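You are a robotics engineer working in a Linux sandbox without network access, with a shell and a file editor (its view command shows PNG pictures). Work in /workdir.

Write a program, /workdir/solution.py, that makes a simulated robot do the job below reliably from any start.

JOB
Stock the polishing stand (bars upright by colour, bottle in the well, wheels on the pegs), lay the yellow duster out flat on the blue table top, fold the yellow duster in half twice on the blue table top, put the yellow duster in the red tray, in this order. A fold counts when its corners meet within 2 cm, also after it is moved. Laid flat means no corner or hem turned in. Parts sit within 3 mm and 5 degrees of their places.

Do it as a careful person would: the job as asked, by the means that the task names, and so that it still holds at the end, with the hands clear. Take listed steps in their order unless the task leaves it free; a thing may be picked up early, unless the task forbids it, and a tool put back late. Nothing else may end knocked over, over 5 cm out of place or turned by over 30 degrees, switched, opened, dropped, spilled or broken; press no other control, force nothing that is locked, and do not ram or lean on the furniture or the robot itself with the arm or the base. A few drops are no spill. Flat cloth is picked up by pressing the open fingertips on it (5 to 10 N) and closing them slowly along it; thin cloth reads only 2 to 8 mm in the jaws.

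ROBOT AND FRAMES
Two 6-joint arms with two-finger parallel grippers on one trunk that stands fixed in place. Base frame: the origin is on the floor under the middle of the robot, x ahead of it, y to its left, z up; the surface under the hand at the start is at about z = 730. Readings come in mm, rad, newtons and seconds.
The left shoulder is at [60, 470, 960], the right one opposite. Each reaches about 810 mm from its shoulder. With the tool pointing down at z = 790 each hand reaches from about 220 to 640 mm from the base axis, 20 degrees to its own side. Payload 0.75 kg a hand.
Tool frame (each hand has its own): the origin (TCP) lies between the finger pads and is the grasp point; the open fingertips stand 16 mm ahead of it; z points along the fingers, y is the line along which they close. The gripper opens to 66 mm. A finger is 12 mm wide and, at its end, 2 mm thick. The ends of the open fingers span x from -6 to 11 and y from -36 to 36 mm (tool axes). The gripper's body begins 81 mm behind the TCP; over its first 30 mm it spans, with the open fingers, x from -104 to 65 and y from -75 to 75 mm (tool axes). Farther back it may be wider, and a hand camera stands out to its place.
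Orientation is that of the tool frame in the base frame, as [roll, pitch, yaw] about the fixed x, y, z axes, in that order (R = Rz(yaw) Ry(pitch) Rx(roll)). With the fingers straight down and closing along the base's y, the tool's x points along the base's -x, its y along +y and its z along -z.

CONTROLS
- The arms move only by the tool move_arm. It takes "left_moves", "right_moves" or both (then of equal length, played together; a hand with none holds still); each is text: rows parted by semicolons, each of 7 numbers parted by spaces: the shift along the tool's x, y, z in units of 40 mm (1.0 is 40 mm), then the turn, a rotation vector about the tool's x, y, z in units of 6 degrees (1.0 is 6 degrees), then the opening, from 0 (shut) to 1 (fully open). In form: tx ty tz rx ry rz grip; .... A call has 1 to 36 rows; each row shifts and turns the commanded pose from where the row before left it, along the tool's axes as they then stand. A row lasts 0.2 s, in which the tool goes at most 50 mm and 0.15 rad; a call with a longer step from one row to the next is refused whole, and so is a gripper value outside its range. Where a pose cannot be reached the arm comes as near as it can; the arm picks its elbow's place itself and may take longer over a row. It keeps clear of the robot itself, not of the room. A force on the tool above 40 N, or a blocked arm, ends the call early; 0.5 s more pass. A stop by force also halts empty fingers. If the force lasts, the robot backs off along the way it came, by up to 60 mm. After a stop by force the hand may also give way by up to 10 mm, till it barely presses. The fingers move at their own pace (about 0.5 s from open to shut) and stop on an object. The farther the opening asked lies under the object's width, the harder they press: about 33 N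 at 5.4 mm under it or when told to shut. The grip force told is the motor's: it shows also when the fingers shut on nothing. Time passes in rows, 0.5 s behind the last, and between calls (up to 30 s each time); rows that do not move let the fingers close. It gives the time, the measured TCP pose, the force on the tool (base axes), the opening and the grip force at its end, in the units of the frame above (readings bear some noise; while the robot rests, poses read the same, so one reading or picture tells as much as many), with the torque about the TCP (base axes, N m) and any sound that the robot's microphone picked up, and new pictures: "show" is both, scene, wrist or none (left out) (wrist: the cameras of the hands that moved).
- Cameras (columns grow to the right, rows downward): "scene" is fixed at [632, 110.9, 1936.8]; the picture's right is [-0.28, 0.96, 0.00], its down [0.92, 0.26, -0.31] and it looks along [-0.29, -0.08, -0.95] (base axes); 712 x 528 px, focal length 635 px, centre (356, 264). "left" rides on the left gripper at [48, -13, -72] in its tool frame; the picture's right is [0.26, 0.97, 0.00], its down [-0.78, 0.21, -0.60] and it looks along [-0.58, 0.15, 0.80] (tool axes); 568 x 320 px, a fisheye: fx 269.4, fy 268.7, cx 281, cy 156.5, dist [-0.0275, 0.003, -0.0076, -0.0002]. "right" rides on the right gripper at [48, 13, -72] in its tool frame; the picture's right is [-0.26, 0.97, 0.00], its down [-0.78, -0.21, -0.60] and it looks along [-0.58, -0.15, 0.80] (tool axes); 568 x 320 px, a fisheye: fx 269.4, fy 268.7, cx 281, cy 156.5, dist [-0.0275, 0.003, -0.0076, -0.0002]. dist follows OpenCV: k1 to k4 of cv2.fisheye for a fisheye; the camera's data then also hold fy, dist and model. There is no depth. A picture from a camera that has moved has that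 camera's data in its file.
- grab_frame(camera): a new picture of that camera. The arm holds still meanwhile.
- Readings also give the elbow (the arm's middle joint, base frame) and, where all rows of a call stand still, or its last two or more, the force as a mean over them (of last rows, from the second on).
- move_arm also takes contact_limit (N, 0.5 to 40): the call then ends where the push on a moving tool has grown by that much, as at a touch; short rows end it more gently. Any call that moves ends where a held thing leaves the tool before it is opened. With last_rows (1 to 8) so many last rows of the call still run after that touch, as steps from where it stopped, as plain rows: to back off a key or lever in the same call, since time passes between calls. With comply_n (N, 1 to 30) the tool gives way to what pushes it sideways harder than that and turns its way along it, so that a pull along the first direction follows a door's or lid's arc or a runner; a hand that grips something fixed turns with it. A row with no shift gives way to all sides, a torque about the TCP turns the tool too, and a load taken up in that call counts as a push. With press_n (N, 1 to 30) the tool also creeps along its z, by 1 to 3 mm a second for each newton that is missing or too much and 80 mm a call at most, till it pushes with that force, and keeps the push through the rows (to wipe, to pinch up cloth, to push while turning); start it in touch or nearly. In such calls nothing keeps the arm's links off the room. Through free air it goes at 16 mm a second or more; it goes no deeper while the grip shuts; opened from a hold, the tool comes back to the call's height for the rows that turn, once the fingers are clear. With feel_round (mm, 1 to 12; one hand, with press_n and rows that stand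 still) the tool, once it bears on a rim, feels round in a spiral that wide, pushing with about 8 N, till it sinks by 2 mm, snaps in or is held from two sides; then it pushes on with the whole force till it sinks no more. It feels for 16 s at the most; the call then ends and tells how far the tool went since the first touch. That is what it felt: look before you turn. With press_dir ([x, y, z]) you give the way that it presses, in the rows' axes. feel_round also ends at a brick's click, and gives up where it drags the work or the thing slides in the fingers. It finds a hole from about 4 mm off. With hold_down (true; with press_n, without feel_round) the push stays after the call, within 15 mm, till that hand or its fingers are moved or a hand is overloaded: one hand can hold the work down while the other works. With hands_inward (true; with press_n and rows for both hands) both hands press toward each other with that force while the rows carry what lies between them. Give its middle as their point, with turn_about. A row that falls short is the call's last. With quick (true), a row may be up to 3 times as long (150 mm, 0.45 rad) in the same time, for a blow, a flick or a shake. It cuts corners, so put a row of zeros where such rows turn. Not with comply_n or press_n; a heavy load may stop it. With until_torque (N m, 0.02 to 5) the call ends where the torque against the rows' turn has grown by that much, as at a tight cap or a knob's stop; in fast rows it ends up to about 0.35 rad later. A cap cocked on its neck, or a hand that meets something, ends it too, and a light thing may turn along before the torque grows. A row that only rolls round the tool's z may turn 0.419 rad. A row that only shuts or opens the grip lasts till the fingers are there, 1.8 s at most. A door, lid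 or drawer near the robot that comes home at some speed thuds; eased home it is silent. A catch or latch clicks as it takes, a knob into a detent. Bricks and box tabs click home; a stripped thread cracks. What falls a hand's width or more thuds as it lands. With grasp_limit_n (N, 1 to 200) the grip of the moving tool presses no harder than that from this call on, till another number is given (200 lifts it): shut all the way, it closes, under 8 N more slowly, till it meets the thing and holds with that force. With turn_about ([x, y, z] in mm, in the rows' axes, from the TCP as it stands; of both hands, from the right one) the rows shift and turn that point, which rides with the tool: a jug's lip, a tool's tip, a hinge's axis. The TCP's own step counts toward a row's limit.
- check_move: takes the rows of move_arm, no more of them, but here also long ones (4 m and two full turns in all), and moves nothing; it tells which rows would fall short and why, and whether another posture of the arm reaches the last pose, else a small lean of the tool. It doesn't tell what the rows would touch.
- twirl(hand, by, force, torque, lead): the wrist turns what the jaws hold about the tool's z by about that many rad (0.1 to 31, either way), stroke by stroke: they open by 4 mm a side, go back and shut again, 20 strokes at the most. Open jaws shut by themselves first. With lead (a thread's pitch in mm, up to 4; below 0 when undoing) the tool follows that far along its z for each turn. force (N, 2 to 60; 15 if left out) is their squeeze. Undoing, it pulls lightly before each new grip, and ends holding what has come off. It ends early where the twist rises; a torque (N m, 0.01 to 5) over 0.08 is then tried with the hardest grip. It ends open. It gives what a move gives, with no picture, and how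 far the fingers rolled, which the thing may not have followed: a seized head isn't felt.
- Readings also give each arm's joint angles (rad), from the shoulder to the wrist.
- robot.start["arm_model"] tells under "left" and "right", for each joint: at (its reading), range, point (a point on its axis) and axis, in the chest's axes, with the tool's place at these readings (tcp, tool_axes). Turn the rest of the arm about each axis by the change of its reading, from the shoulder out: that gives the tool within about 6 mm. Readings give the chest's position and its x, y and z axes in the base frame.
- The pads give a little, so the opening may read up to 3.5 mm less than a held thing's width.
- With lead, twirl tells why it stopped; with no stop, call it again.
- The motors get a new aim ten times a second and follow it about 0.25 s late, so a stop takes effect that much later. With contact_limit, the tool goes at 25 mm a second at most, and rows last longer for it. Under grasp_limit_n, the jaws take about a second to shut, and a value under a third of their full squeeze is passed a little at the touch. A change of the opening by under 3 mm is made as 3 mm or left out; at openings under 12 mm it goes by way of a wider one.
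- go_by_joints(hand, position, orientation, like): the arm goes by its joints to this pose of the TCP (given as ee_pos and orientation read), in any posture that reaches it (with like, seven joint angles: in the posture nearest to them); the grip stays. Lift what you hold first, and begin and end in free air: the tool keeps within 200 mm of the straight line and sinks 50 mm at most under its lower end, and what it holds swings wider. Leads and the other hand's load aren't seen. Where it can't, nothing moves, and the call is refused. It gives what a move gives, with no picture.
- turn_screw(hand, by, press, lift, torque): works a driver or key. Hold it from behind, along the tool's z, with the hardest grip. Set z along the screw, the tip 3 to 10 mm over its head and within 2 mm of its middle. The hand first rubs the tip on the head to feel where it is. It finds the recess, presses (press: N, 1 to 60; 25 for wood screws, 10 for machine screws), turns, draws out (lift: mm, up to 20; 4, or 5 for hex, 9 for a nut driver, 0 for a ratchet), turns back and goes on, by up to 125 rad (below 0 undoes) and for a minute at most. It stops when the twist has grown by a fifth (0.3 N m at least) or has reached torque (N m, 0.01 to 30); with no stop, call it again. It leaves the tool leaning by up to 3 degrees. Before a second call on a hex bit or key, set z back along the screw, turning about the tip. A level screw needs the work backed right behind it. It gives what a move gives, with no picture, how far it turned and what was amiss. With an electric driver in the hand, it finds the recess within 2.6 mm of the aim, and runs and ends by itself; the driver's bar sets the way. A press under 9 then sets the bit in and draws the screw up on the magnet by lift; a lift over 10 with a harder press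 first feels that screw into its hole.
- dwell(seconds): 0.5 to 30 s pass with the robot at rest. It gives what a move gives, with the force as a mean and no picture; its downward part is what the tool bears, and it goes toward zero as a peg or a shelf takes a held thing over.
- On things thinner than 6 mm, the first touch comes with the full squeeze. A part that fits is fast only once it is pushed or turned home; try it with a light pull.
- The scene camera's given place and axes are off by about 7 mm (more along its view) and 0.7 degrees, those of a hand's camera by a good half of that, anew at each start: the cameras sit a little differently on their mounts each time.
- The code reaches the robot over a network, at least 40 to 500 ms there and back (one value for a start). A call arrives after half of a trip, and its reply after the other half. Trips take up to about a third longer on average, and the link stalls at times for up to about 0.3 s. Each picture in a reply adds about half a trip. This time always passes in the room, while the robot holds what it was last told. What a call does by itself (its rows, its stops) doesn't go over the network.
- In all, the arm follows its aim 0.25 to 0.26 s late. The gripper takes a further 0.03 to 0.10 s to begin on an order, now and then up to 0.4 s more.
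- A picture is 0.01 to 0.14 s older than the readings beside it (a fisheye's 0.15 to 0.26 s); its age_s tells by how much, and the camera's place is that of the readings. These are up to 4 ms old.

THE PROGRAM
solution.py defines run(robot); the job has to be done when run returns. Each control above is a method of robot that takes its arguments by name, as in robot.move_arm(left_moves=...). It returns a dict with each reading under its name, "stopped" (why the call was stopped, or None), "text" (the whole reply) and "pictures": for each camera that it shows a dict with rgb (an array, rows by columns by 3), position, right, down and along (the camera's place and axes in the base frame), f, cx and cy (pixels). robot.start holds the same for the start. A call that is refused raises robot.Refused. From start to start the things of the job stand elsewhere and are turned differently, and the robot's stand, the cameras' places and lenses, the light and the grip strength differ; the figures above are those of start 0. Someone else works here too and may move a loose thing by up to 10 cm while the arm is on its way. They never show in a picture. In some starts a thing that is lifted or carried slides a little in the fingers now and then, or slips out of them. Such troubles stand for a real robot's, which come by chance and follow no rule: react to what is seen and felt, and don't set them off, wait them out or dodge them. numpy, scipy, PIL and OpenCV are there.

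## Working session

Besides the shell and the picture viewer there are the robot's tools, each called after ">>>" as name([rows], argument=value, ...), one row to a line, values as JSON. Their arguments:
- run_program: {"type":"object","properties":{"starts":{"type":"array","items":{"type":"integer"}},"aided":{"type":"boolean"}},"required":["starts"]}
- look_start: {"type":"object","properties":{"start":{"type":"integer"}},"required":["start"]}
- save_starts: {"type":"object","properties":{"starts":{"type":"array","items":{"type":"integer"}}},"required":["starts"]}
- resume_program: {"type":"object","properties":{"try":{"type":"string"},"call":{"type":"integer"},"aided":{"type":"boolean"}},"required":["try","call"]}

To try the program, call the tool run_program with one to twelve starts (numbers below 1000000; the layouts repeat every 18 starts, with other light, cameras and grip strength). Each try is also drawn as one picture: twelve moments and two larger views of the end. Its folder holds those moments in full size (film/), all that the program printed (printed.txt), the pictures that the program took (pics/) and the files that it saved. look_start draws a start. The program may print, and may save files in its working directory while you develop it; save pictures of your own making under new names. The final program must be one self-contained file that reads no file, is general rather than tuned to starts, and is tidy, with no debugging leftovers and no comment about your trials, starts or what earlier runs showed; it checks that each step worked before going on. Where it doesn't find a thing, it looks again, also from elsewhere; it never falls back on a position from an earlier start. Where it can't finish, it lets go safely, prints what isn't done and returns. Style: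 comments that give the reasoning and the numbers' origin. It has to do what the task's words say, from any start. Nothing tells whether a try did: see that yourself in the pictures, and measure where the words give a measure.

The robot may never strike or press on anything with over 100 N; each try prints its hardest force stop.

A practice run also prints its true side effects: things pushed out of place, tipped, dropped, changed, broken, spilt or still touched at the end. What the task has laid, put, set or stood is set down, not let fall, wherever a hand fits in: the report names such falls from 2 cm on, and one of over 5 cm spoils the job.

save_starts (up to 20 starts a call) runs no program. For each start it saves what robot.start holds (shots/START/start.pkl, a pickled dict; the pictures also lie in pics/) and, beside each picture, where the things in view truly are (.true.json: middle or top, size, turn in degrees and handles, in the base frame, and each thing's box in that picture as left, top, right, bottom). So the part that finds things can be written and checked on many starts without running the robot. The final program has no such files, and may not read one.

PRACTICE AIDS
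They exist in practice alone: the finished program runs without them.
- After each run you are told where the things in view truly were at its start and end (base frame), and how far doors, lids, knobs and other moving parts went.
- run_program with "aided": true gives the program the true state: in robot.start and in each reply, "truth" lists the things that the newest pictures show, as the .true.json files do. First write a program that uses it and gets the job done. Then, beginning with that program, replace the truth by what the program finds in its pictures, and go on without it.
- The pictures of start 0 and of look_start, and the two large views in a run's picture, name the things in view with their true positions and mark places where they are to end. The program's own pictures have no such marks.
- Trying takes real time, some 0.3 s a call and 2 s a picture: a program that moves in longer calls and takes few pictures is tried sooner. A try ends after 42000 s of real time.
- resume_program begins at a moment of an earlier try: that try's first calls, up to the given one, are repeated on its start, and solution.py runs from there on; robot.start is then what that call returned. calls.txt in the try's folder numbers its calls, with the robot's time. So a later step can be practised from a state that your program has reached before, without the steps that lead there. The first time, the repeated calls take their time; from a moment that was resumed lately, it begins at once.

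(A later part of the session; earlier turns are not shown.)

```bash
cd /workdir; cat src/20_vision.py src/30_world.py
```

```text
# ---------------------------------------------------------------- cameras and edge fitting

class Lens:
    """Maps between a camera's own frame and its pixels (pinhole, or OpenCV's fisheye)."""

    def __init__(self, picture):
        self.focal = np.array([picture["f"], picture.get("fy", picture["f"])])
        self.centre = np.array([picture["cx"], picture["cy"]], float)
        self.dist = picture.get("dist")

    def stretch(self, angle):
        return np.polyval([*self.dist[::-1], 1.0], angle * angle)

    def pixels(self, X):
        if self.dist is None:
            return X[..., :2] / X[..., 2:] * self.focal + self.centre
        radius = np.hypot(X[..., 0], X[..., 1]) + 1e-9
        angle = np.minimum(np.arctan2(radius, X[..., 2]), 1.4)      # the model turns back beyond 80 degrees
        return X[..., :2] * (angle * self.stretch(angle) / radius)[..., None] * self.focal + self.centre

    def rays(self, pixels):
        m = (np.asarray(pixels, float) - self.centre) / self.focal
        if self.dist is None:
            return unit(np.concatenate([m, np.ones_like(m[..., :1])], -1))
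        radius = norm(m) + 1e-9
        angle = radius
        for _ in range(6):
            angle = radius / self.stretch(angle)
        return np.concatenate([m * (np.sin(angle) / radius)[..., None], np.cos(angle)[..., None]], -1)


def given_pose(picture):
    axes = np.array([picture["right"], picture["down"], picture["along"]], float).T
    return Pose(picture["position"], Rotation.from_matrix(axes).as_matrix())


class View:
    """A picture with its camera's pose; `clear` marks the pixels that nothing of the robot covers."""

    def __init__(self, picture, pose):
        self.picture, self.rgb = picture, np.asarray(picture["rgb"], np.float32)
        self.lens, self.pose = Lens(picture), pose
        self.clear = np.ones(self.rgb.shape[:2], bool)
        self.blurred = {}
        smooth = cv2.GaussianBlur(self.rgb, (0, 0), 0.7)
        logs = np.log(smooth + 4)
        self.light = smooth.mean(2)
        self.chroma = np.dstack([logs[..., 0] - logs[..., 1], logs[..., 2] - logs[..., 1]])

    def project(self, points, pose=None):
        pose = pose or self.pose
        return self.lens.pixels((np.asarray(points, float) - pose.p) @ pose.R)

    def lift(self, pixels, height):
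        """The points `height` over the table that show at these pixels."""
        rays = self.lens.rays(pixels) @ self.pose.R.T
        return self.pose.p + rays * (TABLE_Z + height - self.pose.p[2]) / np.minimum(rays[..., 2:], -1e-3)

    def spots(self, height=0.0):
        """The same for every pixel of the picture."""
        return self.lift(np.indices(self.clear.shape)[::-1].transpose(1, 2, 0), height)

    def colours(self, pixels, blur=0.6):
        if blur not in self.blurred:
            self.blurred[blur] = cv2.GaussianBlur(self.rgb, (0, 0), blur)
        where = [pixels[..., 1], pixels[..., 0]]
        return np.stack([map_coordinates(self.blurred[blur][..., k], where, order=1, mode="nearest")
                         for k in range(3)], -1)

    def shows(self, pixels, border=3):
        rows, columns = self.clear.shape
        x, y = np.rint(pixels[..., 0]).astype(int), np.rint(pixels[..., 1]).astype(int)
        inside = (x >= border) & (x < columns - border) & (y >= border) & (y < rows - border)
        return inside & self.clear[y.clip(0, rows - 1), x.clip(0, columns - 1)]

    def silhouette(self, points):
        """Mask of the convex body that the points span."""
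        mask = np.zeros(self.clear.shape, np.uint8)
        pixels = np.clip(self.project(points), -2000, 2000)
        cv2.fillConvexPoly(mask, cv2.convexHull(np.rint(pixels * 8).astype(np.int32)), 1, shift=3)
        return mask > 0

    def cover(self, points, margin=2):
        self.clear = self.clear & ~grown(self.silhouette(points), margin)

    def table_chroma(self, region):
        """The blue top is the commonest bluish thing in a region of the table: take that colour."""
        chroma = self.chroma[region & self.clear]
        bluish = chroma[:, 1] - chroma[:, 0]
        low, high = np.percentile(bluish, (60, 92))
        return np.median(chroma[(bluish >= low) & (bluish <= high)], 0)

    def painted(self, colour):
        """Mask of one colour. Its limits lie between the clusters of log(R/G) and log(B/G), taken
        against the blue top's own, which cancels the light's and the camera's cast."""
        u, v = (self.chroma - self.reference).transpose(2, 0, 1)
        if colour == "blue":
            mask = (v - u > 0.24) & (u < -0.1)
        elif colour == "green":
            mask = (u < -0.15) & (v < -0.3)
        elif colour == "brown":
            mask = (u > 0.42) & (u < 0.8) & (v < -0.55 * u) & (v > -1.25 * u)
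        elif colour == "red":
            mask = (u > 0.65) & (v > -0.55 * u)
        elif colour == "yellow":
            mask = (v < -0.55) & (u > 0.1) & (v < -1.5 * u)
        else:
            mask = (np.hypot(u - 0.19, v + 0.22) < 0.16)        # grey or white
        return mask & (self.light > 22) & self.clear


def grown(mask, pixels):
    """A mask widened by so many pixels, or narrowed if the number is negative."""
    disc = cv2.getStructuringElement(cv2.MORPH_ELLIPSE, (2 * abs(pixels) + 1,) * 2)
    return (cv2.dilate if pixels > 0 else cv2.erode)(mask.astype(np.uint8), disc) > 0


def blobs(mask, least):
    """Connected pieces of a mask with at least so many pixels, largest first."""
    count, labels, stats, _ = cv2.connectedComponentsWithStats(mask.astype(np.uint8))
    order = sorted(range(1, count), key=lambda k: -stats[k, cv2.CC_STAT_AREA])
    return [labels == k for k in order if stats[k, cv2.CC_STAT_AREA] >= least]


def mask_pixels(mask):
    return np.argwhere(mask)[:, ::-1].astype(float)


# An edge model is an array with one row per sample: point, direction across the edge, direction
# along it, and the mix of R, G, B that rises across it (all zero: any change of colour will do).
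RED, GREEN, BLUE = (1, 0, 0), (0, 1, 0), (0, 0, 1)
BLUISH, LIGHT, ANY = (-1.5, 0, 1.5), (0.4, 0.4, 0.4), (0, 0, 0)


def edge_line(a, b, across, mix, step=4.0):
    a, b = np.array(a, float), np.array(b, float)
    count = max(2, int(norm(b - a) / step))
    parts = (np.arange(count) + 1.0) / (count + 1)
    return np.c_[a + parts[:, None] * (b - a), np.tile([*across, *unit(b - a), *mix], (count, 1))]


def edge_box(x0, x1, y0, y1, z, mix, inward, step=4.0):
    """A level rectangle whose colour rises inward (1) or outward (-1)."""
    corners = np.array([(x0, y0, z), (x1, y0, z), (x1, y1, z), (x0, y1, z)], float)
    return np.vstack([edge_line(a, b, inward * np.cross(UP, unit(b - a)), mix, step)
                      for a, b in zip(corners, np.roll(corners, -1, 0))])


def ring(radius, z, count=32):
    angles = np.arange(count) * 2 * np.pi / count
    return np.c_[radius * np.cos(angles), radius * np.sin(angles), np.full(count, float(z))]


def edge_ring(centre, radius, mix, inward, count=32):
    out = ring(1.0, 0.0, count)
    return np.c_[centre + radius * out, -inward * out, np.cross(UP, out), np.tile(mix, (count, 1))]


def edge_pixels(view, seen_from, edges):
    """Pixels and unit normals of the edges for a camera at `seen_from` in the edges' own frame."""
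    pixels = view.project(edges[:, :3], seen_from)
    along = unit(view.project(edges[:, :3] + 0.1 * edges[:, 6:9], seen_from) - pixels)
    normals = np.c_[-along[:, 1], along[:, 0]]
    across = view.project(edges[:, :3] + 0.1 * edges[:, 3:6], seen_from) - pixels
    return pixels, normals * np.where(np.sum(normals * across, 1) < 0, -1, 1)[:, None]


class Matches:
    """For each edge sample, the nearest strong edge of the right kind within `reach` pixels."""

    def __init__(self, view, seen_from, edges, reach):
        pixels, normals = edge_pixels(view, seen_from, edges)
        shown = view.shows(pixels)
        edges, pixels, normals = edges[shown], pixels[shown], normals[shown]
        offsets = np.arange(-reach - 1, reach + 1.1, 0.5)
        colours = view.colours(pixels[:, None] + offsets[:, None] * normals[:, None], max(0.6, reach / 6))
        change, offsets = colours[:, 2:] - colours[:, :-2], offsets[1:-1]
        mixes = edges[:, None, 9:12]
        rise = np.where(mixes.any(-1), np.sum(change * mixes, -1), norm(change) / 1.5)
        peaks = (rise[:, 1:-1] >= rise[:, :-2]) & (rise[:, 1:-1] >= rise[:, 2:])
        best = np.argmax(peaks * rise[:, 1:-1] * np.exp(-0.5 * (offsets[1:-1] / reach) ** 2), 1) + 1
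        before, top, after = (rise[np.arange(len(rise)), best + k] for k in (-1, 0, 1))
        found = (top >= before) & (top >= after) & (top > 6 / max(1.0, reach / 5))   # 6 levels a pixel beat the grain
        shift = offsets[best] + 0.25 * (before - after) / np.minimum(before - 2 * top + after, -1e-6)
        self.view, self.sought = view, len(edges)
        self.points, self.normals = edges[found, :3], normals[found]
        self.pixels = (pixels + shift[:, None] * normals)[found]

    def misses(self, seen_from):
        return np.sum((self.view.project(self.points, seen_from) - self.pixels) * self.normals, 1)

    def hits(self, seen_from, within=0.9):
        return int(np.sum(np.abs(self.misses(seen_from)) < within))


def softened(misses, scale):
    """Residuals whose squares follow Cauchy's loss, so that wrong matches count little."""
    return scale * np.sign(misses) * np.sqrt(np.log1p((misses / scale) ** 2))


def fit_edges(view, edges, seen_from, spread, reaches=(8, 5, 3, 2)):
    """Fit numbers x, each about as large as `spread` says, until the edges lie on the picture's.

    seen_from(x) is the camera's pose in the edges' frame; `edges` may be a function of that pose.
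    Returns x, the count of samples that agree and the count that were in view.
    """
    spread = np.asarray(spread, float)
    x, matches = np.zeros(len(spread)), None
    for reach in reaches:
        matches = Matches(view, seen_from(x), edges(seen_from(x)) if callable(edges) else edges, reach)
        x = least_squares(lambda v: np.r_[softened(matches.misses(seen_from(v)), reach / 4), v / spread],
                          x, x_scale=spread, max_nfev=10).x
    return x, matches.hits(seen_from(x)), matches.sought


def edge_score(view, seen_from, edges, blur=2.0):
    """How well signed edges agree with the picture: a broad measure for coarse searches."""
    pixels, normals = edge_pixels(view, seen_from, edges)
    change = view.colours(pixels + 1.5 * blur * normals, blur) - view.colours(pixels - 1.5 * blur * normals, blur)
    return float(np.sum(np.tanh(np.sum(change * edges[:, 9:12], 1) / 40) * view.shows(pixels)))
# ---------------------------------------------------------------- the fixed things and calibration

# The stand in its own frame (middle of the plate, on the table), measured in close pictures of it.
PLATE_HALF, PLATE_TOP, RACK_TOP, PEG_TOP = (62.0, 130.0), 8.0, 26.5, 38.0
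STAND_BOX = (-62.0, 62.0, -130.0, 130.0, 0.0, RACK_TOP)
RACK = (11.3, 62.3, -70.5, 130.4)
POCKETS = [(36.7, 28.0 + 60.1 * k) for k in (-1, 0, 1)]
TAG_X, TAG_HALF = (13.7, 21.4), 17.0
WELL, WELL_RADIUS = (35.0, -100.0), 23.0
PEGS = [(-25.0, 85.2 * k) for k in (1, 0, -1)]
BAR_COLOURS = ("blue", "green", "brown")


def stand_edges():
    (x, y), z = PLATE_HALF, PLATE_TOP
    edges = [edge_line((-x, -y, z), (-x, y, z), (1, 0, 0), RED),
             edge_line((-x, -y, z), (10, -y, z), (0, 1, 0), RED),
             edge_line((-x, y, z), (5, y, z), (0, -1, 0), RED),
             edge_box(*RACK, RACK_TOP, RED, 1),
             edge_ring((*WELL, RACK_TOP - 0.6), WELL_RADIUS, RED, 1),
             edge_ring((WELL[0] - 0.2, WELL[1], RACK_TOP - 0.6), 16.8, RED, -1)]
    for px, py in POCKETS:
        edges.append(edge_box(*TAG_X, py - TAG_HALF, py + TAG_HALF, RACK_TOP, (0.5, 0.2, 0.3), -1, 2.5))
        # The far wall's chamfer is bright, so that edge shows 1.6 mm short of the opening's.
        edges.append(edge_box(px - 12.6, px + 10.7, py - 19.0, py + 19.0, RACK_TOP, GREEN, -1))
    return np.vstack(edges)


def table_edges():
    """The near edge and both ends of the blue top; the far edge lies in the wall's shade."""
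    x, y = TABLE_HALF - 0.7             # the rim is a little rounded
    return np.vstack([edge_line((-x, -y, 0), (-x, y, 0), (1, 0, 0), BLUISH, 10),
                      edge_line((-x, -y, 0), (x, -y, 0), (0, 1, 0), BLUE, 10),
                      edge_line((-x, y, 0), (x, y, 0), (0, -1, 0), BLUE, 10)])


def fingertip_edges(width):
    """The outline of both fingertips as the hand camera sees it, in the tool frame."""
    edges = []
    for side in (-1, 1):
        near, far = np.array([8.2, side * width / 2, TIP]), np.array([-1.4, side * width / 2, TIP])
        edges += [edge_line(near, far, (0, -side, 0), LIGHT, 0.8),
                  edge_line(near + (0, side * 0.5, 0), near + (1.4, side * 9.0, -14), (0, 0, 1), LIGHT, 1.2),
                  edge_line(far, far + (-2.1, 0, -14), (0, -side, 0), LIGHT, 1.2)]
    return np.vstack(edges)


STAND_EDGES, TABLE_EDGES = stand_edges(), table_edges()


def finger_bodies(width):
    """Corner points of two convex bodies that hold the fingers, in the tool frame."""
    return [np.array([(x, side * (width / 2 + y), z) for z, xs, ys in
                      ((TIP, (-2, 9), (0, 2)), (-35, (-11, 16), (0, 36)), (-62, (-16, 24), (0, 46)))
                      for x in xs for y in ys]) for side in (-1, 1)]


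def box_points(x0, x1, y0, y1, z0, z1):
    return np.array(list(itertools.product((x0, x1), (y0, y1), (z0, z1))), float)


def arm_bodies(arm):
    """Corner points of convex bodies that hold an arm, in the base frame."""
    elbow, wrist = arm.joints_at(arm.q)
    cube, pose = box_points(-55, 55, -55, 55, -55, 55), arm.pose
    return [np.vstack([cube + arm.shoulder, cube + elbow]), np.vstack([cube + elbow, cube + wrist]),
            pose(box_points(-115, 70, -80, 80, -200, -60)), *(pose(body) for body in finger_bodies(arm.width))]


class World(Mover):
    """The robot with what its cameras have learnt about its own errors and the fixed things.

    The joints' readings are off by a constant angle each, and every camera sits a little off its
    given place. All of these are fitted together to the edges of the stand and of the table.
    """

    # How far each unknown may be expected to be off: a little over what the robot's description gives.
    SPREAD = {"scene": [6.0, 6.0, 12.0] + [0.7 * DEG] * 3, "stand": [50.0, 50.0, 0.2], "table": [50.0, 50.0, 0.2]}
    for hand in ("left", "right"):
        SPREAD[hand] = [0.7 * DEG] * 3 + [3 * DEG] * 3
        SPREAD[hand + " mount"] = [4.0, 4.0, 6.0] + [0.3 * DEG] * 3

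    def __init__(self, robot):
        super().__init__(robot)
        self.errors = {name: np.zeros(len(spread)) for name, spread in self.SPREAD.items()}
        pictures = robot.start["pictures"]
        self.given = {"scene": given_pose(pictures["scene"])}
        for arm in self.arms:
            self.given[arm.name] = arm.read_pose.inv() * given_pose(pictures[arm.name])
        self.sightings, self.references = [], {}
        self.tag_votes = np.zeros((len(POCKETS), len(BAR_COLOURS)))

    def mount(self, arm, errors=None):
        """The hand camera in the tool frame."""
        error = (errors or self.errors)[arm.name + " mount"]
        return self.given[arm.name].moved(error[:3], error[3:])

    def camera_pose(self, arm, read_q, errors):
        if arm is None:
            return self.given["scene"].moved(errors["scene"][:3], errors["scene"][3:])
        return arm.forward(read_q + errors[arm.name]) * self.mount(arm, errors)

    def thing_pose(self, name, errors=None):
        return on_table(*(self.given[name] + (errors or self.errors)[name]))

    @property
    def stand(self):
        return self.thing_pose("stand")

    @property
    def table(self):
        return self.thing_pose("table")

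    def look(self, arm=None):
        """A new picture from an arm's camera, or from the scene camera."""
        name = arm.name if arm else "scene"
        picture = self.robot.grab_frame(camera=name)["pictures"][name]
        read_q = arm.read_q if arm else None
        view = View(picture, self.camera_pose(arm, read_q, self.errors))
        view.arm, view.read_q = arm, read_q
        if arm:
            rows, columns = np.indices(view.clear.shape)
            view.clear = np.hypot(columns - view.lens.centre[0], rows - view.lens.centre[1]) < 265   # the lens's rim
            for body in finger_bodies(arm.width):
                view.cover(arm.pose(body), 3)
        else:
            for body in arm_bodies(self.left) + arm_bodies(self.right):
                view.cover(body, 0)
            view.cover(box_points(-240, PLATFORM_X, -590, 590, PLATFORM_Z - 60, PLATFORM_Z), 0)
        if name not in self.references:
            self.references[name] = view.table_chroma(self.over_table(view.spots(), -10))
        view.reference = self.references[name]
        return view

    def over_table(self, points, margin=0.0):
        """Which points lie over the blue top, widened by `margin`; till that is found, right ahead."""
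        if "table" not in self.given:
            return (np.abs(points[..., :2] - (450, 100)) < (200, 400)).all(-1)
        return (np.abs(self.table.inv()(points)[..., :2]) < TABLE_HALF + margin).all(-1)

    def seen_from(self, view, thing, errors=None):
        """The camera's pose in a thing's frame."""
        errors = errors or self.errors
        if thing == "fingers":
            return self.mount(view.arm, errors)
        return self.thing_pose(thing, errors).inv() * self.camera_pose(view.arm, view.read_q, errors)

    def adjust(self, scale=0.6):
        """Fit all errors to all sightings."""
        names = list(self.SPREAD)
        spread = np.concatenate([self.SPREAD[name] for name in names])
        cuts = np.cumsum([len(self.SPREAD[name]) for name in names])[:-1]

        def residuals(x):
            errors = dict(zip(names, np.split(x, cuts)))
            # Neighbouring samples share their errors, so each counts for less than its own 0.3 px.
            return np.concatenate([x / spread] + [
                softened(matches.misses(self.seen_from(matches.view, thing, errors)), scale) * 0.7
                for thing, matches in self.sightings])

        x = least_squares(residuals, np.concatenate([self.errors[name] for name in names]),
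                          x_scale=spread, max_nfev=12).x
        self.errors = dict(zip(names, np.split(x, cuts)))
        for arm in self.arms:
            arm.offset = self.errors[arm.name]

    def sight_stand(self, view, search):
        """Match the stand's edges, from a camera whose direction may be `search` off. True if found."""
        guess = self.seen_from(view, "stand")
        steps = np.arange(-search, search + 1e-6, 0.8 * DEG) if search else [0.0]
        rolls = (-3 * DEG, 0.0, 3 * DEG) if search else [0.0]
        trials = [guess * Pose(R=rot(turn)) for turn in itertools.product(steps, steps, rolls)]
        trials.sort(key=lambda pose: -edge_score(view, pose, STAND_EDGES[::2]))
        fits = []
        for trial in trials[:4]:
            x, hits, sought = fit_edges(view, STAND_EDGES, lambda x: trial.moved(x[:3], x[3:]),
                                        [10.0] * 3 + [0.05] * 3, (6, 4, 3, 2))
            fits.append((hits, sought, trial.moved(x[:3], x[3:])))
        hits, sought, pose = max(fits, key=lambda fit: fit[0])
        note("stand seen", view.arm.name, hits, sought)
        if hits < max(50, 0.5 * sought):
            return False
        self.sightings.append(("stand", Matches(view, pose, STAND_EDGES, 2)))
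        for k, (_, y) in enumerate(POCKETS):
            pixels = view.project([(np.mean(TAG_X), y + dy, RACK_TOP) for dy in range(-12, 13, 4)], pose)
            columns, rows = np.rint(pixels[view.shows(pixels)]).astype(int).T
            self.tag_votes[k] += [view.painted(colour)[rows, columns].sum() for colour in BAR_COLOURS]
        return True

    def sight_fingers(self, views):
        """Match the fingertips' outline, which ties the camera's mount to the jaws.

        In the mean of several pictures the dark fingers stay sharp and all else blurs to grey.
        """
        arm = views[0].arm
        mean = View(dict(views[0].picture, rgb=np.mean([view.rgb for view in views], 0)), views[0].pose)
        mean.arm = arm
        edges, guess = fingertip_edges(arm.width), self.given[arm.name]
        trials = [guess.moved(shift) for shift in itertools.product(range(-10, 11), range(-8, 9), range(-12, 13, 4))]
        trial = max(trials, key=lambda pose: edge_score(mean, pose, edges[::2]))
        x, hits, sought = fit_edges(mean, edges, trial.moved, [3.0] * 3, (6, 4, 3, 2))
        note("fingers seen", arm.name, hits, sought, trial.moved(x).p - guess.p)
        if hits > 0.5 * sought:
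            self.sightings += 2 * [("fingers", Matches(mean, trial.moved(x), edges, 2))]

    def sight_table(self, view, reach):
        matches = Matches(view, self.seen_from(view, "table"), TABLE_EDGES, reach)
        self.sightings.append(("table", matches))

    def park(self, *arms):
        """Beside the shoulders the hands hide nothing of the table from above."""
        paths = {}
        for arm in arms or self.arms:
            outward = np.sign(arm.shoulder[1])
            goal = Pose(arm.shoulder + (215, outward * 170, 10), hand_turn(outward * 20 * DEG))
            if norm(arm.pose.p - goal.p) > 40:
                paths[arm] = arm.swing(goal)
        if paths:
            self.play(paths)

    def find_table_and_stand(self, view):
        """First places of both in the scene camera's picture. True if they are found."""
        def best_of(edges, trials, blur):
            return max(trials, key=lambda t: edge_score(view, on_table(*t).inv() * view.pose, edges, blur))

        blue = blobs((norm(view.chroma - view.reference) < 0.09) & view.clear, 5000)
        if not blue:
            return False
        spots = view.lift(mask_pixels(grown(blue[0], -2)), 0)[:, :2]
        middle = np.percentile(spots, (1, 99), axis=0).mean(0)
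        trials = itertools.product(middle[0] + np.arange(-60, 61, 10), middle[1] + np.arange(-100, 101, 10),
                                   np.arange(-8, 9, 2) * DEG)
        self.given["table"] = np.array(best_of(TABLE_EDGES[::2], trials, 3.0))

        grey = blobs(grown(grown(view.painted("grey") & self.over_table(view.spots(), -15), -2), 2), 1500)
        if not grey:
            return False
        middle = np.median(view.lift(mask_pixels(grey[0]), 12), 0)
        trials = itertools.product(middle[0] + np.arange(-18, 19, 6), middle[1] + np.arange(-18, 19, 6),
                                   np.arange(-180, 180, 4) * DEG)
        self.given["stand"] = np.array(best_of(STAND_EDGES[::3], trials, 2.0))
        for reach in (6, 4, 2, 2):
            self.sightings = [("stand", Matches(view, self.seen_from(view, "stand"), STAND_EDGES, reach))]
            self.sight_table(view, 2 * reach)
            self.adjust(reach / 4)
        matches = self.sightings[0][1]
        note("scene stand", matches.hits(self.seen_from(view, "stand")), matches.sought, self.stand.p, self.table.p)
        return matches.hits(self.seen_from(view, "stand")) > 0.45 * matches.sought

    def viewpoint(self, arm, target, yaw, lean, lowest=150.0):
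        """The nearest pose in reach whose camera has `target` in the free part of its picture."""
        R = hand_turn(yaw, lean)
        sight = R @ unit(np.array([-0.4, -0.08 * np.sign(self.given[arm.name].p[1]), 0.92]))
        for distance in range(150, 560, 20):
            pose = Pose(target - distance * sight - R @ self.given[arm.name].p, R)
            if (pose.p[2] > TABLE_Z + lowest and arm.room(pose) > 0.03 and pose.p[0] > PLATFORM_X + 60
                    and pose.p[0] < self.table.p[0] + TABLE_HALF[0] - 150):
                return pose
        return None

    def calibrate(self):
        self.park()
        if not any(self.find_table_and_stand(self.look()) for _ in range(3)):
            raise Failed("the stand and the table were not found")
        # Views of the stand that differ in heading and lean separate the joints' errors;
        # views along the table's edges carry the fit into the rest of the left arm's work space.
        plans = {self.right: [(0, 0), (50, 10), (-45, 0), (80, 25), (10, -20), (25, 30)],
                 self.left: [(-55, 20), (-85, 30), (-30, 35), (-110, 20), (-65, 40)]}
        for arm, turns in plans.items():
            views, seen = [], 0
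            for yaw, lean in turns:
                pose = self.viewpoint(arm, self.stand.p, yaw * DEG, lean * DEG)
                if pose is None or seen == 4:
                    continue
                self.play({arm: arm.swing(pose)})
                views.append(self.look(arm))
                if self.sight_stand(views[-1], 2.4 * DEG if seen else 8.8 * DEG):
                    seen += 1
                    self.adjust()
            if not seen:
                raise Failed("the %s hand's camera did not find the stand" % arm.name)
            for spot, yaw in (((-170, -50), -130), ((-150, 330), 70)) if arm is self.left else (((-170, -250), 120),):
                pose = self.viewpoint(arm, self.table((*spot, 0)), yaw * DEG, 0.0)
                if pose is not None:
                    self.play({arm: arm.swing(pose)})
                    views.append(self.look(arm))
            self.park(arm)
            self.sight_fingers(views)
            earlier = list(self.sightings)
            for reach in (8, 4, 2):
                self.sightings = list(earlier)
                for view in views:
                    self.sight_table(view, reach)
                self.adjust(max(0.6, reach / 4))


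def note(*words):
    pass


cloth_truth = checkpoint = note
```

```bash
cd /workdir; cat src/55_cloth.py src/60_hands.py
```

```text
# ---------------------------------------------------------------- seeing the duster

SIDE = 292.0                            # of the square duster, measured in pictures of it lying flat
STEP = 2.0
BLUNT = 12.0                            # a corner that stays so far inside the square is turned in
SHORTEST_HEM = 85.0                     # on less there is no room for both hands


def cross(a, b):
    return a[..., 0] * b[..., 1] - a[..., 1] * b[..., 0]


def meeting(first, second):
    """Where two lines, a point and a direction each, cross."""
    (a, u), (b, v) = first, second
    return a + u * cross(b - a, v) / (cross(u, v) + 1e-9)


class Corner:
    """A point of the outline with the directions of the two borders that leave it."""

    def __init__(self, point, legs, bow, view):
        self.point, self.legs = point, legs
        self.inward = unit(legs[0] + legs[1])
        self.angle = np.arccos(np.clip(legs[0] @ legs[1], -1, 1))
        # How unlike the duster's own corner it is, whose hems run straight and at a right angle: 1 to 2 for those.
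        self.doubt = abs(self.angle - np.pi / 2) / (10 * DEG) + bow / 2
        # Folds make corners too, but mostly blunt ones, and their bulges are unevenly lit.
        grid = np.array([(a, b, 1) for a in range(5, 50, 3) for b in range(5, 50, 3) if a + b < 62], float)
        shade = np.log(view.colours(view.project(grid @ [[*legs[0], 0], [*legs[1], 0], at(point, 2)]), 0.5)[:, :2].mean(1) + 4)
        uneven = np.std(shade - grid @ np.linalg.lstsq(grid, shade, rcond=None)[0])
        self.chance = 1 / (1 + np.exp(max(0.0, self.angle - np.pi / 2) / (10 * DEG)) * (uneven / 0.06) ** 1.6)

    @property
    def clean(self):
        return self.doubt < 3.3

    def inside(self, depth):
        return self.point + depth * self.inward


class Hem:
    """A straight stretch of the outline from a corner on; a whole one ends at the next corner."""

    def __init__(self, start, end, side, corners):
        self.start, self.end, self.whole = start, end, len(corners) == 2
        self.chance, self.doubt = max(corner.chance for corner in corners), max(corner.doubt for corner in corners)
        self.way, self.length = unit(end - start), norm(end - start)
        self.inward = side * left_of(self.way)


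class Cloth:
    """The duster's outline on the table, counterclockwise, with a point every STEP mm."""

    def __init__(self, view, blob, height):
        self.view = view
        contours = cv2.findContours(blob.astype(np.uint8), cv2.RETR_EXTERNAL, cv2.CHAIN_APPROX_NONE)[0]
        pixels = gaussian_filter1d(max(contours, key=len)[:, 0].astype(float), 1.0, axis=0, mode="wrap")
        pixels = self.on_edge(pixels)
        points = view.lift(pixels, height)[:, :2]
        if cross(points, np.roll(points, -1, 0)).sum() < 0:
            points = points[::-1]
        along = np.r_[0, np.cumsum(norm(points - np.roll(points, -1, 0)))]
        self.outline = np.array([np.interp(np.arange(0, along[-1], STEP), along[:-1], axis) for axis in points.T]).T
        self.area = cross(points, np.roll(points, -1, 0)).sum() / 2
        self.middle = view.lift(mask_pixels(blob).mean(0), height)[:2]
        pixels = view.project(np.c_[self.outline, np.full(len(self.outline), TABLE_Z + height)])
        columns, rows = np.rint(pixels).astype(int).T
        self.free = view.shows(pixels) & grown(view.clear, -3)[rows.clip(0, blob.shape[0] - 1),
                                                               columns.clip(0, blob.shape[1] - 1)]

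    def on_edge(self, pixels):
        """Move border pixels to where the colour is half way from yellow to its surroundings."""
        along = unit(np.roll(pixels, -2, 0) - np.roll(pixels, 2, 0))
        normals, offsets = np.c_[-along[:, 1], along[:, 0]], np.arange(-3, 3.1, 0.5)
        yellow = self.view.colours(pixels[:, None] + offsets[:, None] * normals[:, None]) @ (1.0, 0.3, -1.0)
        change = np.diff(yellow, axis=1) ** 2
        shift = change @ (offsets[1:] - 0.25) / (change.sum(1) + 1e-6)
        return pixels + gaussian_filter1d(shift, 1.0, mode="wrap")[:, None] * normals

    def corners(self):
        """The outline's convex bends, sharpest first."""
        points, span = self.outline, int(30 / STEP)
        back, ahead = unit(np.roll(points, span, 0) - points), unit(np.roll(points, -span, 0) - points)
        angles = np.arctan2(cross(ahead, back), np.sum(ahead * back, 1)) % (2 * np.pi)
        found = []
        for k in np.argsort(angles):
            around = np.arange(k - span, k + span + 1) % len(points)
            if angles[k] > 140 * DEG or angles[around].min() < angles[k] or not self.free[around[5:-5]].all():
                continue
            lines, bow = [], 0.0
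            for side in (1, -1):
                leg = (k + side * np.arange(int(8 / STEP), int(60 / STEP))) % len(points)
                leg = points[leg[self.free[leg]]] if self.free[leg].sum() > 8 else points[leg]
                axes = np.linalg.svd(leg - leg.mean(0))[2]
                lines.append((leg.mean(0), axes[0] * np.sign(axes[0] @ (leg.mean(0) - points[k]))))
                bow = max(bow, np.abs((leg - leg.mean(0)) @ axes[1]).max())
            meet = meeting(*lines)
            blunt = norm(meet - points[k])
            found.append(Corner(meet if blunt < 8 else points[k], (lines[0][1], lines[1][1]), max(bow, blunt / 3), self.view))
        return found

    def hems(self):
        """The straight stretches of the outline that begin at a corner, the most promising first."""
        corners, found = [corner for corner in self.corners() if corner.doubt < 4.5], []
        for corner, side in itertools.product(corners, (1, -1)):
            first = np.argmin(norm(self.outline - corner.point))
            indices = (first + side * np.arange(int((SIDE + 24) / STEP))) % len(self.outline)
            run = self.outline[indices] - corner.point
            for k in range(len(run) - 1, int(SHORTEST_HEM / STEP), -1):
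                way, length = unit(run[k]), norm(run[k])
                if (np.abs(cross(run[:k], way)).max() < 4 + length / 30 and way @ corner.legs[side < 0] > np.cos(20 * DEG)
                        and length > SHORTEST_HEM and self.free[indices[:k]].mean() > 0.8):
                    partners = [other for other in corners if norm(other.point - corner.point - run[k]) < 28
                                and norm(other.point - corner.point) > SIDE - 30]
                    if not partners:
                        found.append(Hem(corner.point, corner.point + run[k], side, [corner]))
                    elif side > 0:
                        found.append(Hem(corner.point, partners[0].point, side, [corner, partners[0]]))
                    break
        return sorted(found, key=lambda hem: -hem.length * hem.chance ** 0.5)

    def rectangle(self):
        """Corners of the rectangle along whose sides most of the outline runs, counterclockwise."""
        points = self.outline[self.free]
        (x, y), size, angle = cv2.minAreaRect(points.astype(np.float32))

        def misses(v):
            local = np.abs((points - v[:2]) @ rot_z(v[2])[:2, :2])
            return (local - v[3:]).max(1)

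        v = least_squares(misses, [x, y, angle * DEG, size[0] / 2, size[1] / 2], loss="cauchy",
                          f_scale=2.0, x_scale=[1, 1, 0.01, 1, 1]).x
        return v[:2] + (v[3:] * [(1, 1), (-1, 1), (-1, -1), (1, -1)]) @ rot_z(v[2])[:2, :2].T

    def frame(self):
        """That rectangle's middle, the direction of its sides that point away from the robot, and its depth and width."""
        corners = self.rectangle()
        sides = np.roll(corners, -1, 0) - corners
        k = np.argmax(unit(sides)[:, 0])
        return corners.mean(0), unit(sides[k]), norm(sides[[k, k - 1]])

    def chord(self, point, way, half_width=12.0):
        """The middle and the length of the cloth's extent along `way` through a point."""
        offsets = self.outline - point
        along = offsets[np.abs(cross(offsets, way)) < half_width] @ way
        if not along.min(initial=0) < 0 < along.max(initial=0):
            raise Lost
        back, front = np.median(along[along < 0]), np.median(along[along > 0])
        return point + (back + front) / 2 * way, front - back

    def nearest(self, point):
        return self.outline[np.argmin(norm(self.outline - point))]

    def square(self):
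        """Whether the whole square shows, its corners perhaps turned in."""
        return self.area > 0.92 * SIDE ** 2 and np.abs(sides_of(self.rectangle()) - SIDE).max() < 14

    def quad(self):
        """Where the hems would meet if they ran straight on at each corner of that rectangle."""
        corners, meets = self.rectangle(), []
        for k, corner in enumerate(corners):
            lines = []
            for other in corners[[k - 1, k - 3]]:
                way, offsets = unit(other - corner), self.outline - corner
                along, aside = offsets @ way, cross(way, offsets)
                near = (np.abs(aside) < 25) & (along > 30) & (along < 150)
                fit = least_squares(lambda v: v[0] + v[1] * along[near] / 100 - aside[near], [0, 0], loss="cauchy").x if near.any() else (0, 0)
                lines.append((corner + fit[0] * left_of(way), way + fit[1] / 100 * left_of(way)))
            meets.append(meeting(*lines))
        return np.array(meets)

    def shortfalls(self):
        """How far the outline stays from each of those points."""
        return np.array([norm(self.outline - corner).min() for corner in self.quad()])

    def flat(self):
        return self.area > 0.965 * SIDE ** 2 and self.square() and self.shortfalls().max() < BLUNT


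def sides_of(corners):
    return norm(corners - np.roll(corners, -1, 0))


def cloth_in(view, height=2.0):
    """The duster as a picture shows it, taken to lie so high over the table; None if it doesn't show."""
    found = blobs(grown(grown(view.painted("yellow"), 2), -2), 300)
    return Cloth(view, found[0], height) if found else None
# ---------------------------------------------------------------- pinching and carrying cloth

PINCH = np.array([TIP_X, 0.0, TIP])     # where the fingertips meet, in the tool frame
SPAN = 36.0                             # the opening with which a pinch begins; from less the cloth slips out
PRESS = 6.0                             # N; with the joints' friction the fingertips then press about 9
TILTS = np.arange(-24, 79, 3) * DEG
# Corner points of what the hand has within the box of its body: bracket, rails, camera, wrist and fingers.
HAND_SHAPE = np.vstack([box_points(-104, 0, -42, 42, -111, -81), box_points(-28, 28, -75, 75, -111, -81),
                        box_points(30, 72, -34, 34, -110, -61), box_points(-45, 45, -45, 45, -260, -140),
                        box_points(-2, 9, -20, 20, TIP, TIP)])


class Lost(Exception):
    """A hand did not get the duster, or no longer has it."""


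def tips_at(point, heading, lean=0.0, pitch=0.0, roll=0.0):
    """A hand with its fingertips at a point, and the ridge in its jaws along `heading`. The fingers swing from
    straight down by `lean` along the ridge, which leaves the jaws level, and then by `pitch` to its left."""
    R = rot(pitch * rot_z(heading)[:, 0]) @ hand_turn(heading, lean) @ rot_z(-roll)
    return Pose(point - R @ PINCH, R)


def reaching(arm, point, heading, least=-np.inf, roll=0.0):
    """Such poses for each of the TILTS in the arm's plane, with no less lean than `least`."""
    off = bearing(arm, point) - heading
    leans = np.maximum(least, np.arcsin(np.sin(TILTS) * np.cos(off)))
    pitches = np.arctan(np.tan(TILTS) * np.sin(off))
    return [tips_at(point, heading, lean, pitch, roll) for lean, pitch in zip(leans, pitches)]


def least_lean(apart):
    """Hands that face each other have to lean apart by so much, or their brackets meet."""
    return min(36 * DEG, (255 - apart) * 0.22 * DEG)


def tips(arm):
    return arm.pose(PINCH)


def holding(arm):
    return 0.8 < arm.width < 16         # empty jaws read 0, a pinch of the duster 2 and more


def angle_of(way):
    return np.arctan2(way[1], way[0])


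def left_of(way):
    return np.array([-way[1], way[0]])


def bearing(arm, point):
    """The heading from the shoulder to a point: leaning this way lengthens the reach most."""
    return angle_of(point[:2] - arm.shoulder[:2])


def heading_of(pose):
    """The heading that a hand has when it is set upright by the shortest turn."""
    axis = np.cross(pose.R[:, 2], -UP)
    return angle_of(-rot(unit(axis) * np.arctan2(norm(axis), -pose.R[2, 2])) @ pose.R[:, 0])


def hands_gaps(lefts, rights):
    """The gap between the hands for each pair of these poses: the widest slab that fits between them."""
    yaw = angle_of(lefts[0](PINCH) - rights[0](PINCH))
    normals = np.array([(rot_z(yaw + turn * DEG) @ rot_y(tilt * DEG))[:, 0]
                        for turn in (-30, 0, 30) for tilt in range(-45, 46, 15)]).T
    left, right = (np.array([pose(HAND_SHAPE) for pose in poses]) @ normals for poses in (lefts, rights))
    return (left.min(1)[:, None] - right.max(1)).max(2)


def forearm_gap(arm, pose, other):
    """How near the other hand, at its pose, is to the axis of this arm's forearm."""
    return norm(np.linspace(*arm.joints_at(arm.solve(pose)), 12)[:, None] - other(HAND_BODY)).min()


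def paced(stations, speed):
    """One row of numbers for each row of a move through these stations."""
    lengths = np.r_[0, np.cumsum(norm(np.diff(stations, axis=0)) + 1e-3)]
    marks = lengths[-1] * np.r_[0, eased(lengths[-1] / speed)]
    return np.array([np.interp(marks, lengths, column) for column in np.transpose(stations)]).T


def laying(run, length):
    """(way gone, height) for laying down what hangs `length` below the fingertips, on a run of that length.

    The lower hem touches down at once and is swept along the table, so that it trails and can't turn
    under. Then the hands come down on the arc on which a chain that drags on the table is just taut.
    """
    return [(20, 0.85 * length), (run - 0.68 * length - 12, 0.78 * length), (run - 0.46 * length - 12, 0.66 * length),
            (run - 0.27 * length - 12, 0.47 * length), (run - 0.09 * length - 12, 0.22 * length + 6), (run, 24), (run, 8)]


def flinging(end, way, start, run, length):
    """The points, one for each row, at which the fingertips fling out what hangs `length` below them, and lay it down.

    Let straight down, its lower end would as likely turn under as not. So the hands go along `way` for half of its
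    swing, from `start` to `run` beyond the `end`, and drop as it whips out ahead of them. Then they draw it back, slowly
    lest it slide on. The numbers are those that opened the worst curled ends in a model of a hanging chain.
    """
    low = 0.54 * length
    swing = [(start, length + 40), (0.47 * start + 0.53 * run, length + 22), (run, length + 40), (run - 32, min(length, low + 122))]
    drag = paced([(run - 46, low), (0.56 * (run - 46), 0.8 * low), (0.24 * (run - 46), 0.45 * low), (8, 24), (0, 9)], 28)
    return [at(end + step * way, height) for step, height in [*swing, *drag]]


class Pincher(Stocker):
    rolls = None                        # by how much each hand, as it pinched, was turned from facing the other

    def carried(self, arm, options, quick_rows):
        """A path through one of each row's poses: it tilts the hand as little and as smoothly as the reach and
        the things around allow. The first row of `options` is where the hand stands."""
        offs = np.array([rotvec(arm.pose.R @ pose.R.T) for pose in options[0]])
        first = np.argmin(norm(offs))
        columns, body = self.obstacles(), hand_points(8)
        change, calm_rows = np.abs(TILTS - TILTS[:, None]), len(options) - 1 - quick_rows
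        totals, rows, choices, joints = 9 * change[first], [], [], []
        for k, poses in enumerate(options[1:], 1):
            askew = rot(offs[first] * max(0.0, 1 - k / max(12, 0.6 * calm_rows)))     # what the hand is turned otherwise goes out on the way
            rows.append([Pose(pose(PINCH) - askew @ pose.R @ PINCH, askew @ pose.R) for pose in poses])
            joints.append(np.array([arm.solve(pose) for pose in rows[-1]]))
            rooms = np.minimum(joints[-1] - arm.low, arm.high - joints[-1]).min(1)
            gaps = np.array([min(columns.clearance(pose(body)), pose(HAND_BODY)[:, 2].min() - TABLE_Z) for pose in rows[-1]])
            steps = change + 99 * (change > (7 if k <= calm_rows else 19) * DEG)
            if k > calm_rows:           # a joint turns 0.4 rad in a row; for more, the row lasts longer
                steps = steps + 20 * (np.abs(joints[-1][:, None] - joints[-2]).max(2) - 0.36).clip(0)
            choices.append((totals + steps).argmin(1))
            totals = (totals + steps).min(1) + 0.3 * np.abs(TILTS) + 100 * (0.05 - rooms).clip(0) + 0.3 * (15 - gaps).clip(0)
        path, k = [], totals.argmin()
        for poses, choice in zip(rows[::-1], choices[::-1]):
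            path.insert(0, poses[k])
            k = choice[k]
        gap, room = min(columns.clearance(pose(body)) for pose in path), min(arm.room(pose) for pose in path)
        if gap < 8 or room < 0: note("CARRY TIGHT", arm.name, gap, room)
        return path

    def carry(self, arm, points, heading=None, speed=22.0, fling=()):
        """Take the fingertips through the points, and then through those of a `fling`, one in each row.
        By the last of the former the hand is turned to `heading`, or else in line with the arm."""
        points = paced([tips(arm), *points], speed)
        near, far = bearing(arm, points[0]), bearing(arm, points[-1])
        headings = np.linspace(near + wrap(heading_of(arm.pose) - near),
                               far + (0.0 if heading is None else wrap(heading - far)), len(points))
        rows = [*zip(points, headings), *((point, headings[-1]) for point in fling)]
        self.bear({arm: self.carried(arm, [reaching(arm, *row) for row in rows], len(fling))}, len(fling))

    def carry_both(self, middles, apart, speed=22.0, toe=0.0, fling=()):
        """The same for the middle between both hands' fingertips. By the second point the hands are side by side
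        and so far apart. With `toe` they turn the ends of what they hold away from the robot."""
        left, right = tips(self.left), tips(self.right)
        undone = np.maximum(0.0, 1 - np.arange(len(middles) + 1) / 2)
        yaws, spans = undone * wrap(angle_of(left - right) - np.pi / 2), apart + undone * (norm(left - right) - apart)
        stations = [*paced(np.c_[[(left + right) / 2, *middles], 200 * yaws, spans], speed),     # a turn counts 200 mm a rad
                    *((*point, 0.0, apart) for point in fling)]
        paths = {arm: self.carried(arm, [
            reaching(arm, (x, y, z) + side * span / 2 * rot_z(turn / 200)[:, 1], turn / 200 - side * np.pi / 2,
                     least_lean(span), self.rolls[arm.name] - side * toe) for x, y, z, turn, span in stations], len(fling))
            for arm, side in zip(self.arms, (1, -1))}
        gap = min(hands_gaps([a], [b]).min() for a, b in zip(*paths.values()))
        if gap < 10: note("HANDS TIGHT", gap)
        self.bear(paths, len(fling))

    def bear(self, paths, quick_rows=0):
        """Play paths, their last rows in a quick call, and make sure that the hands still hold."""
        count = len(next(iter(paths.values()))) - quick_rows
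        for part, options in [(slice(count), {})] + [(slice(count, None), {"quick": True})] * (quick_rows > 0):
            if options: cloth_truth(self, "sheet")
            if self.play({arm: path[part] for arm, path in paths.items()}, **options):
                raise Lost
            self.check_hold(*paths)

    def check_hold(self, *arms):
        if not all(holding(arm) for arm in arms):
            raise Lost

    def pinch_options(self, arm, spot, along, turns, span):
        """(cost, pose) for the ways to pinch at a spot, with the ridge turned from the direction `along` by
        one of `turns`. Upright and unturned is best."""
        columns, points, ahead = self.obstacles(), hand_points(span), bearing(arm, spot)
        options = []
        for turn, flip in itertools.product(np.multiply(turns, DEG), (0, np.pi)):
            heading = angle_of(along) + turn + flip
            off = abs(wrap(heading - ahead))
            for lean in np.arange(-36, 37, 6) * DEG if off < 150 * DEG else ():
                pose = tips_at(at(spot, 0), heading, lean)
                if min(arm.room(pose), arm.room(hovering(pose, 75))) > 0.02:
                    gap = min(columns.clearance(pose(points)), columns.clearance(hovering(pose, 75)(points)))
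                    if gap > 4:
                        options.append((1.5 * abs(lean) + lean ** 2 + abs(turn) + 0.25 * off - min(gap, 20) / 20, pose))
        return options

    def pinch_pose(self, arm, spot, along, turns=(0,), span=SPAN):
        """The best of those poses, or None."""
        options = self.pinch_options(arm, spot, along, turns, span)
        return min(options, key=lambda option: option[0], default=(0, None))[1]

    def best_pair(self, lefts, rights):
        """Of both hands' options, the cheapest pair (cost, left pose, right pose) that leaves room between the
        hands, and with which the wrists can turn till the hands are side by side; or None."""
        if not lefts or not rights:
            return None
        turn = wrap(np.pi / 2 - angle_of(lefts[0][1](PINCH) - rights[0][1](PINCH)))
        costs = [np.array([cost + 99 * (abs(wrap(heading_of(pose) - bearing(arm, pose.p)) + turn) > 145 * DEG)
                           for cost, pose in options]) for arm, options in zip(self.arms, (lefts, rights))]
        lefts, rights = ([pose for _, pose in options] for options in (lefts, rights))
        totals = costs[0][:, None] + costs[1] + 99 * (hands_gaps(lefts, rights) < 15) + abs(turn) / 2
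        for i, k in zip(*np.unravel_index(totals.argsort(axis=None), totals.shape)):
            if totals[i, k] > 50 or abs(turn) > 112 * DEG:
                return None
            # Closer than 65 mm the robot takes the arms to meet.
            if min(forearm_gap(self.left, lefts[i], rights[k]), forearm_gap(self.right, rights[k], lefts[i])) > 70:
                return totals[i, k], lefts[i], rights[k]
        return None

    def pinch_both(self, left, right, span=SPAN):
        """Pinch at both poses, the nearer one first, since the other arm reaches over it. Returns their distance."""
        facing = angle_of(left(PINCH) - right(PINCH))
        self.rolls = {"left": heading_of(left) - facing - np.pi, "right": heading_of(right) - facing}
        for arm, pose in sorted(zip(self.arms, (left, right)), key=lambda pair: pair[1].p[0]):
            self.pinch(arm, pose, span)
        return norm(tips(self.left) - tips(self.right))

    def touch(self, arm, pose, span, force):
        """Come down on the table at a pose, the fingers `span` apart."""
        if pose is None:
            raise Lost
        self.fly(arm, hovering(pose, 75), opening=span)
        self.go(arm, hovering(pose, 18), speed=15)
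        self.play({arm: [pose.raised(9)]})
        self.press(arm, force, 8)
        note("pressed", arm.name, tips(arm), arm.pose.p - pose.p, arm.force, "heading", heading_of(pose) / DEG, "lean", np.arccos(min(1, -pose.R[2, 2])) / DEG)

    def stroke(self, arm, path, widths, force):
        """Go through a path on the table while the fingertips keep pressing."""
        self.play({arm: path}, {arm: widths}, pressing=True, press_n=force, press_dir=list(arm.aim_R.T @ -UP), grasp_limit_n=200)

    def pinch(self, arm, pose, span=SPAN, shift=(0.0, 0.0)):
        """Press the open fingertips on the table at a pose and close them, going by `shift` meanwhile."""
        self.touch(arm, pose, span, PRESS)
        widths = np.r_[np.linspace(span, 13, int(span / 6) - 1)[1:], 0, 0]       # the jaws take no small steps under 12 mm
        self.stroke(arm, [arm.pose.moved(np.r_[shift, 0] * (1 - width / span)) for width in widths], widths, PRESS)
        note("pinched", arm.name, arm.pose.p - pose.p, arm.force, arm.width)
        self.check_hold(arm)

    def let_go(self, *arms):
        self.hold_still({arm: 24.0 for arm in arms}, 2)
        self.play({arm: line(arm.pose, hovering(arm.pose, FLIGHT), 15) for arm in arms})
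```

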